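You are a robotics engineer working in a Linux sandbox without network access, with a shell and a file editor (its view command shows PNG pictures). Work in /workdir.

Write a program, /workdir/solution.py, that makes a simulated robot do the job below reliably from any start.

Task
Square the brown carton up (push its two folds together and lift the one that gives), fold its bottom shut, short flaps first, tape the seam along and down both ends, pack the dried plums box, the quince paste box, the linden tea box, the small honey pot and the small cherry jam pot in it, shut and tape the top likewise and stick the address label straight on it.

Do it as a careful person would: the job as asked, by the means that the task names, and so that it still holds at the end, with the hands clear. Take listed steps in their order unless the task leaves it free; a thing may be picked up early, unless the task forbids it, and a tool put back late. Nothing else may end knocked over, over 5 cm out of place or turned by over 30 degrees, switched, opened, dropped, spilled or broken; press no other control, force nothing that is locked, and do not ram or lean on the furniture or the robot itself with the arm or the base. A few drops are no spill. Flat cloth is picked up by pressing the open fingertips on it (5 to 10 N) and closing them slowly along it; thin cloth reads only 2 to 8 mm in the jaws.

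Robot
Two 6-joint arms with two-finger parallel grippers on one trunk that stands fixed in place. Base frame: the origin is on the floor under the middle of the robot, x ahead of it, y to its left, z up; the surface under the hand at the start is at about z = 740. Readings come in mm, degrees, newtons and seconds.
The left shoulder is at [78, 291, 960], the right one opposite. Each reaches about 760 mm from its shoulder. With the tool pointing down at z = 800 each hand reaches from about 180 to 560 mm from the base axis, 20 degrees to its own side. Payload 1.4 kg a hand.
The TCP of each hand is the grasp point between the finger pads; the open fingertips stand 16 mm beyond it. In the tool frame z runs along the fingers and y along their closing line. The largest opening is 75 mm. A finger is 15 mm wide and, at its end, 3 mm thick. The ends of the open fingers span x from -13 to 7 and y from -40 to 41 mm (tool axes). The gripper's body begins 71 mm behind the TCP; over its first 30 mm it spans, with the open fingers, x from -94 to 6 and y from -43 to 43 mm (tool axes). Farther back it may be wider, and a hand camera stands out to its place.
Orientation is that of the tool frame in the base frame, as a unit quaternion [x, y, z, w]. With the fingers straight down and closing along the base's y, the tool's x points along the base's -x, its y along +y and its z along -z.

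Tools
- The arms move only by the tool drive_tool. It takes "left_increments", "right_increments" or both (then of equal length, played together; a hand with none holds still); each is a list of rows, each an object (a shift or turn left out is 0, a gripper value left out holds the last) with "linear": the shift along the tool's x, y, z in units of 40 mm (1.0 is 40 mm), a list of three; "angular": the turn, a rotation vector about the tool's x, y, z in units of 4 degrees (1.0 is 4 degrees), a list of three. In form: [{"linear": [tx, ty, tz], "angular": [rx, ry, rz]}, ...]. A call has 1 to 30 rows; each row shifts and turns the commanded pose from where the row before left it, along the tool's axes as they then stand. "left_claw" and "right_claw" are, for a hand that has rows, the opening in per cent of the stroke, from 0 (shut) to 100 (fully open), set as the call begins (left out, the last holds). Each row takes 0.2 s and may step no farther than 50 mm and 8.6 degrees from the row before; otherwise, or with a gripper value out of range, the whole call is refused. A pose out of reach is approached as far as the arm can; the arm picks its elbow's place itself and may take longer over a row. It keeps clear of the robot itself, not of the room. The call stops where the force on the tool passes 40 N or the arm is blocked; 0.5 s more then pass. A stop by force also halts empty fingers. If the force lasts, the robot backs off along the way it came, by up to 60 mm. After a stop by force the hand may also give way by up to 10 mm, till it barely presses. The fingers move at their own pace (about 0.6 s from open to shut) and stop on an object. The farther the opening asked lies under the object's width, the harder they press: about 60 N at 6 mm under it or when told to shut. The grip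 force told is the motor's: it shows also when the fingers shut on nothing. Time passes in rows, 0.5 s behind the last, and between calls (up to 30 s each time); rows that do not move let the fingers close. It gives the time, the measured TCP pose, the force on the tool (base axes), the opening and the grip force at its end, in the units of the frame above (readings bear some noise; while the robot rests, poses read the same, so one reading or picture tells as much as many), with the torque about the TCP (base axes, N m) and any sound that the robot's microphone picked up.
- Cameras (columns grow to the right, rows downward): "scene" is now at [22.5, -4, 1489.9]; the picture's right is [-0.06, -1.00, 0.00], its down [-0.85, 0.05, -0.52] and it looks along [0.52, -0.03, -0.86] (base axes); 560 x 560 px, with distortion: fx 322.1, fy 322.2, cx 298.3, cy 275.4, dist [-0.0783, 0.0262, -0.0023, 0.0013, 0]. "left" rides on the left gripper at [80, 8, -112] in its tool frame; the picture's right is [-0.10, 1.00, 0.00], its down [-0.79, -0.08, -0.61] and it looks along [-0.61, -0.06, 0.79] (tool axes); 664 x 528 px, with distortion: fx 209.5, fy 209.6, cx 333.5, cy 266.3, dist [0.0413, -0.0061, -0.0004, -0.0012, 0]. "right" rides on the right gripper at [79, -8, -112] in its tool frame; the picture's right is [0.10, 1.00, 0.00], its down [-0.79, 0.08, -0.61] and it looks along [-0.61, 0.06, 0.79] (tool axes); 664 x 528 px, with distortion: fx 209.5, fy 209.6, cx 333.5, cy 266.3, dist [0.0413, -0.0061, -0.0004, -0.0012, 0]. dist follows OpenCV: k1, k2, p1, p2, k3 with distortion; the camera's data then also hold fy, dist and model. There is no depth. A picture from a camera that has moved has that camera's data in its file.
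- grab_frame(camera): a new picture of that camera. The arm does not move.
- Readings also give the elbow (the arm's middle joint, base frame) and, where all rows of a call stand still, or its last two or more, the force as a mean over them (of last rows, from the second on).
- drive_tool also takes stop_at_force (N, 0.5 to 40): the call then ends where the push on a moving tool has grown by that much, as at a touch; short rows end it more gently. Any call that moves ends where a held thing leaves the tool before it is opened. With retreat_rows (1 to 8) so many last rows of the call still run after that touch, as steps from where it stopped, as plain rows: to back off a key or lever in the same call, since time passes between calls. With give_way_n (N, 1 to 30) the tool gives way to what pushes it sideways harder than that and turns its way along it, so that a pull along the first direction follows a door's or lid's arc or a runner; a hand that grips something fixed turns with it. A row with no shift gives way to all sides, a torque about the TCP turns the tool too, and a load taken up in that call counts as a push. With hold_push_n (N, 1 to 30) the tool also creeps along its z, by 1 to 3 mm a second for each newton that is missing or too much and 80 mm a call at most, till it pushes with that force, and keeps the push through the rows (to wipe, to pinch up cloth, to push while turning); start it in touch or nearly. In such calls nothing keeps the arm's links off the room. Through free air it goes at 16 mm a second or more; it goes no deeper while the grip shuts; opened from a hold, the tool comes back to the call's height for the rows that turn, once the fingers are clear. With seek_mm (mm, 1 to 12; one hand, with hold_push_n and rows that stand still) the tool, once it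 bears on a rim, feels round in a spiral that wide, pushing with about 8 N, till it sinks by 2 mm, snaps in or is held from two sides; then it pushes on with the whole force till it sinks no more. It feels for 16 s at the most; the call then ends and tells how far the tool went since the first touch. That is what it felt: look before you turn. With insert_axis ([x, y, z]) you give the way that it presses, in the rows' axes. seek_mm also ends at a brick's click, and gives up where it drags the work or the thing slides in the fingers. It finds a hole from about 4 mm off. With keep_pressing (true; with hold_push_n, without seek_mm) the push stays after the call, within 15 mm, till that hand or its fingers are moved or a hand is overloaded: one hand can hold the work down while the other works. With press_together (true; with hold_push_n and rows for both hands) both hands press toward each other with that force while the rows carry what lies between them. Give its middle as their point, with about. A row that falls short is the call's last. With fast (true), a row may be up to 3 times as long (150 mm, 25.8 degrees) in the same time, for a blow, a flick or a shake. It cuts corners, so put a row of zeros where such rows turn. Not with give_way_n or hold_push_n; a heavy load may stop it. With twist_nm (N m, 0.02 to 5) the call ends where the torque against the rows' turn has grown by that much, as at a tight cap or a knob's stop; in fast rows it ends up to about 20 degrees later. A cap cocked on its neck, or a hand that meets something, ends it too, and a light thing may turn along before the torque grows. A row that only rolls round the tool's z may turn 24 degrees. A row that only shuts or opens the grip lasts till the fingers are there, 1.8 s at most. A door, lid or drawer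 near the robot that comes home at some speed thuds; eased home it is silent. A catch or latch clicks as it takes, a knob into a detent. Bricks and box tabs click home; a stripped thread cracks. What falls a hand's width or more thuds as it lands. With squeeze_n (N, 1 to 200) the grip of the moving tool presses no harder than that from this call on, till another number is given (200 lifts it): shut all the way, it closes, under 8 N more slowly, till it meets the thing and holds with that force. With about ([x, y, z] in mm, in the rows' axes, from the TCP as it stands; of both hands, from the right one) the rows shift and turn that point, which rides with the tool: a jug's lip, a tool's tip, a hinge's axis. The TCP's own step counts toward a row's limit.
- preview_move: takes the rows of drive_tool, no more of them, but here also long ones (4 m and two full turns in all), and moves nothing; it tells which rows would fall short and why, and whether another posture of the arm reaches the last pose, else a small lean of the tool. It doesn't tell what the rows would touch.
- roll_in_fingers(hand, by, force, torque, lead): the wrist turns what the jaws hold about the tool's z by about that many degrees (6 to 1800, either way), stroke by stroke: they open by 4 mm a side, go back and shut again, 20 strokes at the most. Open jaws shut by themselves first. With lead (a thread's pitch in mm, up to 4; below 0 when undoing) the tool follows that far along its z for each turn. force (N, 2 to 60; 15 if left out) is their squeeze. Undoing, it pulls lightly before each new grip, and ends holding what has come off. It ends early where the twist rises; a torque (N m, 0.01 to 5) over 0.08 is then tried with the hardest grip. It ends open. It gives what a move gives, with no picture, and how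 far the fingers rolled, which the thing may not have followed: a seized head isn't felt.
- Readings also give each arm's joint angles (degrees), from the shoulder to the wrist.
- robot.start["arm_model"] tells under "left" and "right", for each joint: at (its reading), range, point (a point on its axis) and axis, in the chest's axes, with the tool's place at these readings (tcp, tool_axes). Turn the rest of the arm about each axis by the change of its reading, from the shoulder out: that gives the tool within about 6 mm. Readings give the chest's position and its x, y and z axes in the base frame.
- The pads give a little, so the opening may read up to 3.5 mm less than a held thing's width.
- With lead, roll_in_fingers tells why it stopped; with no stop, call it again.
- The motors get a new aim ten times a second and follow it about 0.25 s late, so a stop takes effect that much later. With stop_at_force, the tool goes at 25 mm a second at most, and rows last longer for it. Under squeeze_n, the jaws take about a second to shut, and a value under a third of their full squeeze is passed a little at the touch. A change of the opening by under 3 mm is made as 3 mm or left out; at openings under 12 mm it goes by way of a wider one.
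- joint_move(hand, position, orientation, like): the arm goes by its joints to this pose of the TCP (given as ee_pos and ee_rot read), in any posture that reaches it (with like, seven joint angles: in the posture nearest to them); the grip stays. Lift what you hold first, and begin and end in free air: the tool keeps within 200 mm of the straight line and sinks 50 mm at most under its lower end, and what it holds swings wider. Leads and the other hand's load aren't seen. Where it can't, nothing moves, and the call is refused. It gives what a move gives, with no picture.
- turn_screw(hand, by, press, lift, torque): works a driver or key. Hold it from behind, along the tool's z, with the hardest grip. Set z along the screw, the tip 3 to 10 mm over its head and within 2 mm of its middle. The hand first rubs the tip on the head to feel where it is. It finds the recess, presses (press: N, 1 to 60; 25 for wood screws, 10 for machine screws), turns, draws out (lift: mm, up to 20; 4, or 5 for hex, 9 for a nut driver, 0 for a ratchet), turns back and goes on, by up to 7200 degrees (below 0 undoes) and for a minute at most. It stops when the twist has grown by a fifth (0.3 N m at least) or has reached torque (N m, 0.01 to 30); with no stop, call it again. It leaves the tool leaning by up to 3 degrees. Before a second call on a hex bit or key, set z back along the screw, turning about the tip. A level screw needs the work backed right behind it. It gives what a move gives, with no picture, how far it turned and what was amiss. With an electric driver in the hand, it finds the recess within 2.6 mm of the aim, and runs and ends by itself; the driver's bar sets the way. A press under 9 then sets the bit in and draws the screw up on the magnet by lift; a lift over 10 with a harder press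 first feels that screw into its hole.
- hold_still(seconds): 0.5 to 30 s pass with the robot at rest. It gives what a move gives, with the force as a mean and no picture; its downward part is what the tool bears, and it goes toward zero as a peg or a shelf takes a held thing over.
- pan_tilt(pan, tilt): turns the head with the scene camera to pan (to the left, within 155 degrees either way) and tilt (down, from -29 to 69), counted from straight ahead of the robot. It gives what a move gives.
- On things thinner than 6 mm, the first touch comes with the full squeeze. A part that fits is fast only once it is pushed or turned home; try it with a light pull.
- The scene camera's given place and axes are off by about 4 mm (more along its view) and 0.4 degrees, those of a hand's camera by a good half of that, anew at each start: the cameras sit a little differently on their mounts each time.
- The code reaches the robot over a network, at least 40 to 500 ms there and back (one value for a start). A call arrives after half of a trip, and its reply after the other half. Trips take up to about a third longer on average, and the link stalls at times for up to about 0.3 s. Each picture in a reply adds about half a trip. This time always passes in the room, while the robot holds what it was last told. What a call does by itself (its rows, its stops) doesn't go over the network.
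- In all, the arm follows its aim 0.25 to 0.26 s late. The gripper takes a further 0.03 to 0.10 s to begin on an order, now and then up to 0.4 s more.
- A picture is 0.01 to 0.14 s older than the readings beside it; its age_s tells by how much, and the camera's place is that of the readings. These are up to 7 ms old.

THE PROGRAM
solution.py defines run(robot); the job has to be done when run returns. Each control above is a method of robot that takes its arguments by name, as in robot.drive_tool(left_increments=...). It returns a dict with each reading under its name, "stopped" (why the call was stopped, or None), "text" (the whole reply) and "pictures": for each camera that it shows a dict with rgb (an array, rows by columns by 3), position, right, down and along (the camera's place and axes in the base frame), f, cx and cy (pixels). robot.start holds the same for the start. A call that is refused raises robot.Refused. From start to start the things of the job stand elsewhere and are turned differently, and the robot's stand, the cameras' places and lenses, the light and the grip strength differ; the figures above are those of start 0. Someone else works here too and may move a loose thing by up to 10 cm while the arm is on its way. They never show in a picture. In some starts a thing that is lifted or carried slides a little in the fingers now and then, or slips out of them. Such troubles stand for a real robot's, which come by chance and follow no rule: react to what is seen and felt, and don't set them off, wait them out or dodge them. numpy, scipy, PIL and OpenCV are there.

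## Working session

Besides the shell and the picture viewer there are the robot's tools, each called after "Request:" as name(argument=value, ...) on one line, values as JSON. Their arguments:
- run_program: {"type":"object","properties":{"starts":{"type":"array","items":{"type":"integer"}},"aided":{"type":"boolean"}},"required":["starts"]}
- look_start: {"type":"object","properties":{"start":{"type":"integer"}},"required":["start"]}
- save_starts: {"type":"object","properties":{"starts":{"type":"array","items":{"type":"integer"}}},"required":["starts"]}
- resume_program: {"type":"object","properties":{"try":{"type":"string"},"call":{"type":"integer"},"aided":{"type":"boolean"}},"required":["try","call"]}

Start 0 reads:
time: 0.0
left_ee_pos: [286.4, 172.9, 1019.5]
left_ee_rot: [0.006, 1.0, 0.002, 0.002]
left_ft_force: [-0.4, -0.5, -0.4]
left_moment: [0.0, 0.0, 0.0]
left_gripper_width: 74.9
left_finger_force: 0.1
left_joint angles: [25.4, 6.3, 0.0, 88.8, 84.7, 90.2, 24.7]
left_elbow: [104.0, 279.1, 1222.1]
right_ee_pos: [261.0, -75.8, 981.3]
right_ee_rot: [-0.007, 1.0, 0.0, 0.002]
right_ft_force: [-0.9, -0.1, -0.4]
right_moment: [0.03, 0.02, -0.05]
right_gripper_width: 74.9
right_finger_force: 0.1
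right_joint angles: [42.6, 13.1, 0.0, 89.6, 77.2, 90.1, 41.8]
right_elbow: [118.9, -246.0, 1217.0]
chest position: [-0.1, -0.0, 959.8]
chest axes: [[1.0, -0.0002, 0.0], [0.0002, 1.0, 0.0], [0.0, 0.0, 1.0]]
head pan, tilt: [-3.4, 58.8]
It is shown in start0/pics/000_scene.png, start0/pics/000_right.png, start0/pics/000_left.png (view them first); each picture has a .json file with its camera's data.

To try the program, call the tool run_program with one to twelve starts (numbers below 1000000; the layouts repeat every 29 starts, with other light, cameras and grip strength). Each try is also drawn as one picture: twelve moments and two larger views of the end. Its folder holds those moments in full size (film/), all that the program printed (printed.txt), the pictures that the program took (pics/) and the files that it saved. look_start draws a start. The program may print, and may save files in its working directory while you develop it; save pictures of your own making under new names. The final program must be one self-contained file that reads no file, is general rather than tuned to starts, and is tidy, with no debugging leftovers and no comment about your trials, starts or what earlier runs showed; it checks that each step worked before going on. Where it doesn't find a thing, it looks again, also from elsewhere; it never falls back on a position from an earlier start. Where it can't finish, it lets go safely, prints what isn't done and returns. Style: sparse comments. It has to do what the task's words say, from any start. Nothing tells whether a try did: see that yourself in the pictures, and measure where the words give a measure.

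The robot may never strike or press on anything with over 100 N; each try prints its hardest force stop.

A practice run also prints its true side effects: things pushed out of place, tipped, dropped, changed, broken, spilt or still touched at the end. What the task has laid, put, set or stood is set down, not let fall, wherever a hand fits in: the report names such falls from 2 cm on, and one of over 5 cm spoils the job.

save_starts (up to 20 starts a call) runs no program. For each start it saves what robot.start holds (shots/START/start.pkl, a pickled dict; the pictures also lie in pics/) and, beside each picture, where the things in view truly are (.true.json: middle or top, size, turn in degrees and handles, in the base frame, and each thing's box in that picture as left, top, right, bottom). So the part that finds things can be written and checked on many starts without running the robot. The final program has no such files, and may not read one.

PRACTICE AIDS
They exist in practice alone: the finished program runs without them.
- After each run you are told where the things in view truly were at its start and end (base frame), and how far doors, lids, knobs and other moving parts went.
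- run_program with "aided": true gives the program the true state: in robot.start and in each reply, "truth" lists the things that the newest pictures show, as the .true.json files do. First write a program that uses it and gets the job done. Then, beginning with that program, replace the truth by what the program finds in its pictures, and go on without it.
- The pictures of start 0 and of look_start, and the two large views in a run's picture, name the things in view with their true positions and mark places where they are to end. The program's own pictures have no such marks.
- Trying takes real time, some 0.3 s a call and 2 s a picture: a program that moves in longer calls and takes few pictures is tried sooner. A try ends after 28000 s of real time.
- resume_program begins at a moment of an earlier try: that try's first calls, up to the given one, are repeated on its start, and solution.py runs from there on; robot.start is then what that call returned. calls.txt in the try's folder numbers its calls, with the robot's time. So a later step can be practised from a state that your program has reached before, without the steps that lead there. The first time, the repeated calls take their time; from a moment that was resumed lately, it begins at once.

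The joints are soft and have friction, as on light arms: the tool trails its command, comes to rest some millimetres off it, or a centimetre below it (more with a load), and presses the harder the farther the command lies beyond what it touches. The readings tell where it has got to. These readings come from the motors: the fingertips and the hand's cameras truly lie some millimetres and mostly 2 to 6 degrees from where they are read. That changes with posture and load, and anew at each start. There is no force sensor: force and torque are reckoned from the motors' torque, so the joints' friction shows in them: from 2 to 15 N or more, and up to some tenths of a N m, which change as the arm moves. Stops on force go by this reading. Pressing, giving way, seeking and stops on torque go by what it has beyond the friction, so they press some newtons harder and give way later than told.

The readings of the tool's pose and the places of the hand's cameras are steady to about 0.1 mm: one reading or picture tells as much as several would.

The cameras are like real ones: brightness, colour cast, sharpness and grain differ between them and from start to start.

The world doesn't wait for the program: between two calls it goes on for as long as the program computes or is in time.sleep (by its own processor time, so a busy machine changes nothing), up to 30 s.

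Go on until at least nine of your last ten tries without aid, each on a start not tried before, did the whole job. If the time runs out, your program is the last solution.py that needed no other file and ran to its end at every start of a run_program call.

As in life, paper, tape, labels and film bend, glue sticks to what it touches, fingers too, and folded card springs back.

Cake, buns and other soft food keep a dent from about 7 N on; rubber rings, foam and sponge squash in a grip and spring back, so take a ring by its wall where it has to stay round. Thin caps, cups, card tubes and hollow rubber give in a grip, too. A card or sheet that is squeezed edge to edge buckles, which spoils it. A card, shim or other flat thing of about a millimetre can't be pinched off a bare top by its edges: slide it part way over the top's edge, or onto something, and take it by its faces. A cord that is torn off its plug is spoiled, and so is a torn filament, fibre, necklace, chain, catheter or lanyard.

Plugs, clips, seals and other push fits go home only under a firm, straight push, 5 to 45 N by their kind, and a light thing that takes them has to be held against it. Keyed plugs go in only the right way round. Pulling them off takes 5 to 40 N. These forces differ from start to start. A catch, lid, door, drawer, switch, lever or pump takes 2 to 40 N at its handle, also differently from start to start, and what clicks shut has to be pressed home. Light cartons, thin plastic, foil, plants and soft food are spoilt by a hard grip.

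```bash
cd /workdir; ls -laR . | head -50; cat start0/pics/*.json; nproc; free -g; python3 -V
```

```text
.:
total 16
drwxr-xr-x  4 agent agent 4096 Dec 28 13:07 .
drwxr-xr-x 22 root  root  4096 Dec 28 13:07 ..
drwxr-xr-x  2 agent agent 4096 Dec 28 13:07 pics
drwxr-xr-x  3 agent agent 4096 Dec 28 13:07 start0

./pics:
total 8
drwxr-xr-x 2 agent agent 4096 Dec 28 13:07 .
drwxr-xr-x 4 agent agent 4096 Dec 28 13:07 ..

./start0:
total 12
drwxr-xr-x 3 agent agent 4096 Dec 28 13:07 .
drwxr-xr-x 4 agent agent 4096 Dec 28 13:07 ..
drwxr-xr-x 2 agent agent 4096 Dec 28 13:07 pics

./start0/pics:
total 1324
drwxr-xr-x 2 agent agent   4096 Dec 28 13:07 .
drwxr-xr-x 3 agent agent   4096 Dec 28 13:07 ..
-rw-r--r-- 1 agent agent    276 Jan  1  1970 000_left.json
-rw-r--r-- 1 agent agent 470593 Jan  1  1970 000_left.png
-rw-r--r-- 1 agent agent    275 Jan  1  1970 000_right.json
-rw-r--r-- 1 agent agent 413140 Jan  1  1970 000_right.png
-rw-r--r-- 1 agent agent    274 Jan  1  1970 000_scene.json
-rw-r--r-- 1 agent agent 447836 Jan  1  1970 000_scene.png
{"position": [206.1, 182.0, 1132.1], "right": [0.1095, 0.994, 0.0038], "down": [0.7845, -0.0888, 0.6137], "along": [0.6103, -0.0642, -0.7896], "f": 209.5, "cx": 333.5, "cy": 266.3, "fy": 209.6, "dist": [0.0413, -0.0061, -0.0004, -0.0012, 0], "model": "radial", "age_s": 0.032}{"position": [181.1, -84.4, 1092.8], "right": [-0.1119, 0.9937, 0.0009], "down": [0.7844, 0.0878, 0.6141], "along": [0.6101, 0.0694, -0.7892], "f": 209.5, "cx": 333.5, "cy": 266.3, "fy": 209.6, "dist": [0.0413, -0.0061, -0.0004, -0.0012, 0], "model": "radial", "age_s": 0.03}{"position": [22.5, -4.0, 1489.9], "right": [-0.0588, -0.9983, 0.0], "down": [-0.8543, 0.0503, -0.5174], "along": [0.5165, -0.0304, -0.8558], "f": 322.1, "cx": 298.3, "cy": 275.4, "fy": 322.2, "dist":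 [-0.0783, 0.0262, -0.0023, 0.0013, 0], "model": "radial", "age_s": 0.027}2
               total        used        free      shared  buff/cache   available
Mem:               3           0           3           0           0           3
Swap:              0           0           0
Python 3.13.15
```

View /workdir/start0/pics/000_scene.png

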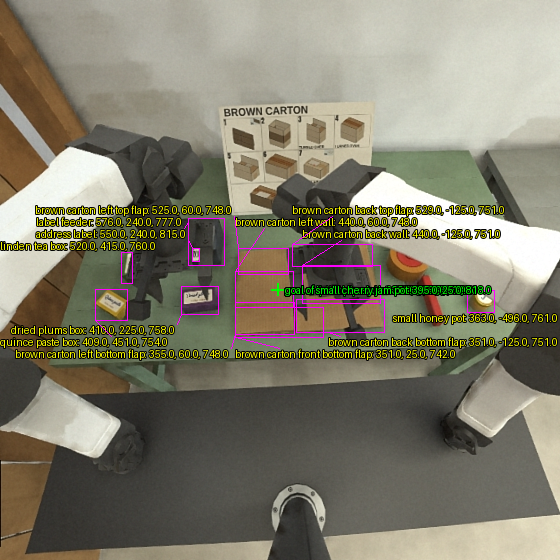

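View /workdir/start0/pics/000_right.png

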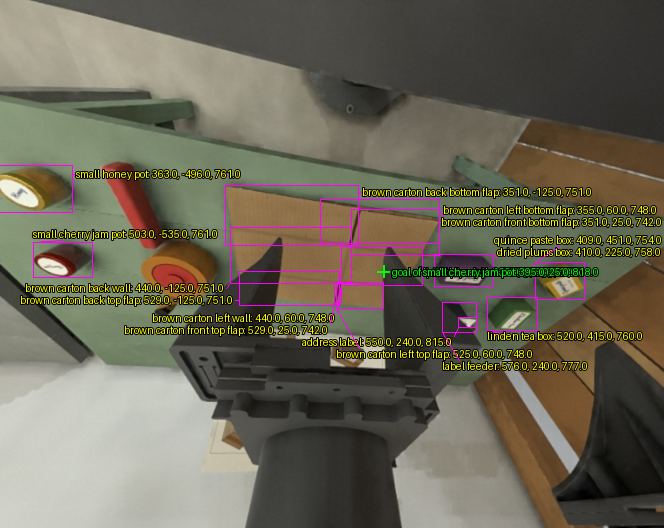

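View /workdir/start0/pics/000_left.png

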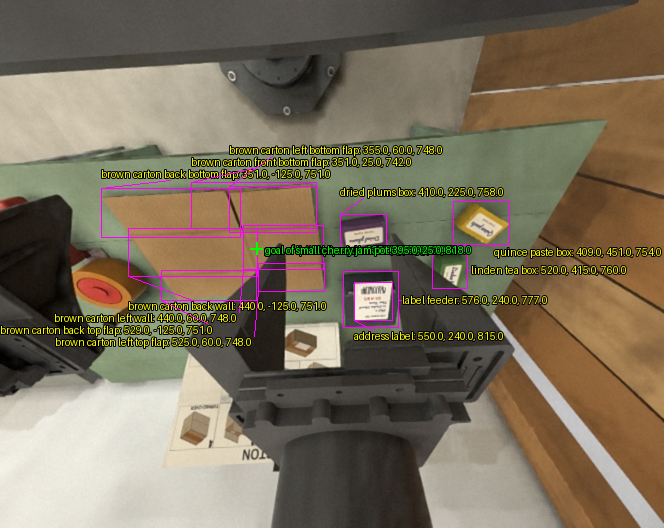

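Request:
save_starts(starts=[0,1,2,3,4,5,6,7,8,9,10,11,12,13,14])

```text
shots/0: start.pkl, pics/000_scene.true.json, pics/000_right.true.json, pics/000_left.true.json
shots/1: start.pkl, pics/000_scene.true.json, pics/000_right.true.json, pics/000_left.true.json
shots/2: start.pkl, pics/000_scene.true.json, pics/000_right.true.json, pics/000_left.true.json
shots/3: start.pkl, pics/000_scene.true.json, pics/000_right.true.json, pics/000_left.true.json
shots/4: start.pkl, pics/000_scene.true.json, pics/000_right.true.json, pics/000_left.true.json
shots/5: start.pkl, pics/000_scene.true.json, pics/000_right.true.json, pics/000_left.true.json
shots/6: start.pkl, pics/000_scene.true.json, pics/000_right.true.json, pics/000_left.true.json
shots/7: start.pkl, pics/000_scene.true.json, pics/000_right.true.json, pics/000_left.true.json
shots/8: start.pkl, pics/000_scene.true.json, pics/000_right.true.json, pics/000_left.true.json
shots/9: start.pkl, pics/000_scene.true.json, pics/000_right.true.json, pics/000_left.true.json
shots/10: start.pkl, pics/000_scene.true.json, pics/000_right.true.json, pics/000_left.true.json
shots/11: start.pkl, pics/000_scene.true.json, pics/000_right.true.json, pics/000_left.true.json
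shots/12: start.pkl, pics/000_scene.true.json, pics/000_right.true.json, pics/000_left.true.json
shots/13: start.pkl, pics/000_scene.true.json, pics/000_right.true.json, pics/000_left.true.json
shots/14: start.pkl, pics/000_scene.true.json, pics/000_right.true.json, pics/000_left.true.json
```

Request:
save_starts(starts=[15,16,17,18,19,20,21,22,23,24,25,26,27,28])

```text
shots/15: start.pkl, pics/000_scene.true.json, pics/000_right.true.json, pics/000_left.true.json
shots/16: start.pkl, pics/000_scene.true.json, pics/000_right.true.json, pics/000_left.true.json
shots/17: start.pkl, pics/000_scene.true.json, pics/000_right.true.json, pics/000_left.true.json
shots/18: start.pkl, pics/000_scene.true.json, pics/000_right.true.json, pics/000_left.true.json
shots/19: start.pkl, pics/000_scene.true.json, pics/000_right.true.json, pics/000_left.true.json
shots/20: start.pkl, pics/000_scene.true.json, pics/000_right.true.json, pics/000_left.true.json
shots/21: start.pkl, pics/000_scene.true.json, pics/000_right.true.json, pics/000_left.true.json
shots/22: start.pkl, pics/000_scene.true.json, pics/000_right.true.json, pics/000_left.true.json
shots/23: start.pkl, pics/000_scene.true.json, pics/000_right.true.json, pics/000_left.true.json
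shots/24: start.pkl, pics/000_scene.true.json, pics/000_right.true.json, pics/000_left.true.json
shots/25: start.pkl, pics/000_scene.true.json, pics/000_right.true.json, pics/000_left.true.json
shots/26: start.pkl, pics/000_scene.true.json, pics/000_right.true.json, pics/000_left.true.json
shots/27: start.pkl, pics/000_scene.true.json, pics/000_right.true.json, pics/000_left.true.json
shots/28: start.pkl, pics/000_scene.true.json, pics/000_right.true.json, pics/000_left.true.json
```

```bash
cd /workdir; ls -R shots/0; cat shots/0/pics/000_scene.true.json; echo; python3 -c "
import pickle
s=pickle.load(open('shots/0/start.pkl','rb'))
for k,v in s.items():
    if k=='pictures':
        for c,p in v.items(): print(c,{a:(b.shape if hasattr(b,'shape') else b) for a,b in p.items()})
    else: print(k,repr(v))
"
```

```text
shots/0:
pics
start.pkl

shots/0/pics:
000_left.json
000_left.png
000_left.true.json
000_right.json
000_right.png
000_right.true.json
000_scene.json
000_scene.png
000_scene.true.json
{"time_s": 0.0, "things": [{"name": "dried plums box", "centre": [410.0, 225.0, 758.0], "size": [85.0, 52.0, 36.0], "yaw": -85.0, "tilt": 0, "foot_top_z": [740.0, 776.0], "box": [181, 286, 218, 314]}, {"name": "brown carton inside", "top": [395.0, 25.0, 818.0], "size": [208.0, 138.0], "yaw": -90.0}, {"name": "quince paste box", "centre": [409.0, 451.0, 754.0], "size": [75.0, 48.0, 28.0], "yaw": -122.0, "tilt": 0, "foot_top_z": [740.0, 768.0], "box": [95, 289, 127, 320]}, {"name": "linden tea box", "centre": [520.0, 415.0, 760.0], "size": [75.0, 50.0, 40.0], "yaw": 4.0, "tilt": 0, "foot_top_z": [740.0, 780.0], "box": [121, 252, 132, 283]}, {"name": "small honey pot", "centre": [363.0, -496.0, 761.0], "size": [52.0, 52.0, 43.0], "yaw": 132.0, "tilt": 0, "foot_top_z": [740.0, 783.0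], "box": [467, 290, 494, 312]}, {"name": "small cherry jam pot", "centre": [503.0, -535.0, 761.0], "size": [52.0, 52.0, 43.0], "yaw": -78.0, "tilt": 0, "foot_top_z": [740.0, 783.0]}, {"name": "address label", "centre": [550.0, 240.0, 815.0], "size": [76.0, 114.0, 0.0], "yaw": -90.0, "tilt": 0, "foot_top_z": [814.0, 816.0], "box": [192, 248, 199, 261]}, {"name": "brown carton back bottom flap", "centre": [351.0, -125.0, 751.0], "handles": [[321.0, -161.0, 751.0]], "moves": "turns", "axis": [0.0, -1.0, 0.0], "pivot": [389.0, -125.0, 751.0], "now": 0.0, "shut_open": [90.0, 0.0], "box": [296, 299, 384, 332]}, {"name": "brown carton front bottom flap", "centre": [351.0, 25.0, 742.0], "handles": [[321.0, 61.0, 742.0]], "moves": "turns", "axis": [0.0, 1.0, 0.0], "pivot": [389.0, 25.0, 742.0], "now": 0.0, "shut_open": [90.0, 0.0], "box": [235, 307, 323, 337]}, {"name": "brown carton left bottom flap", "centre": [355.0, 60.0, 748.0], "handles": [[325.0, 36.0, 749.0]], "moves": "turns", "axis": [0.0, -1.0, 0.03], "pivot": [393.0, 60.0, 748.0], "now": 0.0, "shut_open": [90.0, 0.0], "box": [235, 302, 294, 334]}, {"name": "brown carton back wall", "centre": [440.0, -125.0, 751.0], "moves": "turns", "axis": [-1.0, 0.0, 0.0], "pivot": [440.0, -235.0, 749.0], "now": 178.0, "shut_open": [90.0, 0.0], "box": [302, 265, 380, 303]}, {"name": "brown carton left wall", "centre": [440.0, 60.0, 748.0], "moves": "turns", "axis": [-1.0, 0.0, 0.0], "pivot": [440.0, -15.0, 749.0], "now": 2.0, "shut_open": [90.0, 0.0], "box": [235, 271, 293, 307]}, {"name": "brown carton back top flap", "centre": [529.0, -125.0, 751.0], "handles": [[559.0, -125.0, 751.0]], "moves": "turns", "axis": [0.0, 1.0, 0.0], "pivot": [491.0, -125.0, 751.0], "now": 0.0, "shut_open": [90.0, 0.0], "box": [292, 244, 372, 266]}, {"name":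 "brown carton front top flap", "centre": [529.0, 25.0, 742.0], "handles": [[559.0, 25.0, 742.0]], "moves": "turns", "axis": [0.0, -1.0, 0.0], "pivot": [491.0, 25.0, 742.0], "now": 0.0, "shut_open": [90.0, 0.0]}, {"name": "brown carton left top flap", "centre": [525.0, 60.0, 748.0], "handles": [[555.0, 60.0, 748.0]], "moves": "turns", "axis": [0.0, 1.0, -0.03], "pivot": [487.0, 60.0, 748.0], "now": 0.0, "shut_open": [90.0, 0.0], "box": [238, 248, 288, 274]}, {"name": "label feeder", "centre": [576.0, 240.0, 777.0], "size": [120.0, 118.0, 75.0], "yaw": -90.0, "tilt": 0, "foot_top_z": [740.0, 815.0], "box": [188, 218, 224, 265]}]}
stopped None
text 'time: 0.0\nleft_ee_pos: [286.4, 172.9, 1019.5]\nleft_ee_rot: [0.006, 1.0, 0.002, 0.002]\nleft_ft_force: [-0.4, -0.5, -0.4]\nleft_moment: [0.0, 0.0, 0.0]\nleft_gripper_width: 74.9\nleft_finger_force: 0.1\nleft_joint angles: [25.4, 6.3, 0.0, 88.8, 84.7, 90.2, 24.7]\nleft_elbow: [104.0, 279.1, 1222.1]\nright_ee_pos: [261.0, -75.8, 981.3]\nright_ee_rot: [-0.007, 1.0, 0.0, 0.002]\nright_ft_force: [-0.9, -0.1, -0.4]\nright_moment: [0.03, 0.02, -0.05]\nright_gripper_width: 74.9\nright_finger_force: 0.1\nright_joint angles: [42.6, 13.1, 0.0, 89.6, 77.2, 90.1, 41.8]\nright_elbow: [118.9, -246.0, 1217.0]\nchest position: [-0.1, -0.0, 959.8]\nchest axes: [[1.0, -0.0002, 0.0], [0.0002, 1.0, 0.0], [0.0, 0.0, 1.0]]\nhead pan, tilt: [-3.4, 58.8]'
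time 0.0
left_ee_pos [286.4, 172.9, 1019.5]
left_ee_rot [0.006, 1.0, 0.002, 0.002]
left_ft_force [-0.4, -0.5, -0.4]
left_moment [0.0, 0.0, 0.0]
left_gripper_width 74.9
left_finger_force 0.1
left_joint angles [25.4, 6.3, 0.0, 88.8, 84.7, 90.2, 24.7]
left_elbow [104.0, 279.1, 1222.1]
right_ee_pos [261.0, -75.8, 981.3]
right_ee_rot [-0.007, 1.0, 0.0, 0.002]
right_ft_force [-0.9, -0.1, -0.4]
right_moment [0.03, 0.02, -0.05]
right_gripper_width 74.9
right_finger_force 0.1
right_joint angles [42.6, 13.1, 0.0, 89.6, 77.2, 90.1, 41.8]
right_elbow [118.9, -246.0, 1217.0]
chest position [-0.1, -0.0, 959.8]
chest axes [[1.0, -0.0002, 0.0], [0.0002, 1.0, 0.0], [0.0, 0.0, 1.0]]
head pan, tilt [-3.4, 58.8]
scene {'position': (3,), 'right': (3,), 'down': (3,), 'along': (3,), 'f': 322.1, 'cx': 298.3, 'cy': 275.4, 'fy': 322.2, 'dist': (5,), 'model': 'radial', 'age_s': 0.027, 'rgb': (560, 560, 3)}
right {'position': (3,), 'right': (3,), 'down': (3,), 'along': (3,), 'f': 209.5, 'cx': 333.5, 'cy': 266.3, 'fy': 209.6, 'dist': (5,), 'model': 'radial', 'age_s': 0.03, 'rgb': (528, 664, 3)}
left {'position': (3,), 'right': (3,), 'down': (3,), 'along': (3,), 'f': 209.5, 'cx': 333.5, 'cy': 266.3, 'fy': 209.6, 'dist': (5,), 'model': 'radial', 'age_s': 0.032, 'rgb': (528, 664, 3)}
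arm_model {'left': {'at': [25.37, 6.34, 0.0, 88.81, 84.73, 90.22, 24.68], 'range': [[-148.0, 173.0], [-88.0, 118.0], [0.0, 0.0], [2.0, 175.0], [-88.0, 88.0], [2.0, 178.0], [-118.0, 118.0]], 'point': [[60.0, 300.0, -40.9], [78.1, 291.4, 0.0], [78.1, 291.4, 0.0], [104.4, 278.9, 262.4], [329.8, 172.0, 300.1], [365.6, 155.1, 226.2], [330.0, 172.1, 190.8]], 'axis': [[0.0, 0.0, -1.0], [0.4285, 0.9035, 0.0], [0.0, 0.0, 0.0], [0.4285, 0.9035, 0.0], [0.4285, 0.9035, 0.0], [0.9035, -0.4285, 0.002], [-0.0034, -0.0026, 1.0]], 'slides': [False, False, False, False, False, False, False], 'tcp': [286.5, 173.0, 59.7], 'tool_axes': [[-0.9999, 0.012, -0.0034], [0.012, 0.9999, 0.0026], [0.0034, 0.0026, -1.0]]}, 'right': {'at': [42.61, 13.12, 0.0, 89.59, 77.16, 90.15, 41.79], 'range': [[-148.0, 173.0], [-88.0, 118.0], [0.0, 0.0], [2.0, 175.0], [-88.0, 88.0], [2.0, 178.0], [-118.0, 118.0]], 'point': [[60.0, -300.0, -40.9], [74.7, -286.4, 0.0], [74.7, -286.4, 0.0], [118.8, -245.9, 257.1], [304.4, -75.1, 261.7], [333.7, -48.3, 187.8], [304.7, -75.1, 152.4]], 'axis': [[0.0, 0.0, 1.0], [-0.6769, 0.736, 0.0], [0.0, 0.0, 0.0], [-0.6769, 0.736, 0.0], [-0.6769, 0.736, 0.0], [-0.736, -0.6769, -0.0023], [0.0034, -0.0003, -1.0]], 'slides': [False, False, False, False, False, False, False], 'tcp': [261.2, -75.7, 21.3], 'tool_axes': [[-0.9999, -0.0142, -0.0034], [-0.0142, 0.9999, -0.0004], [0.0034, -0.0003, -1.0]]}}
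```

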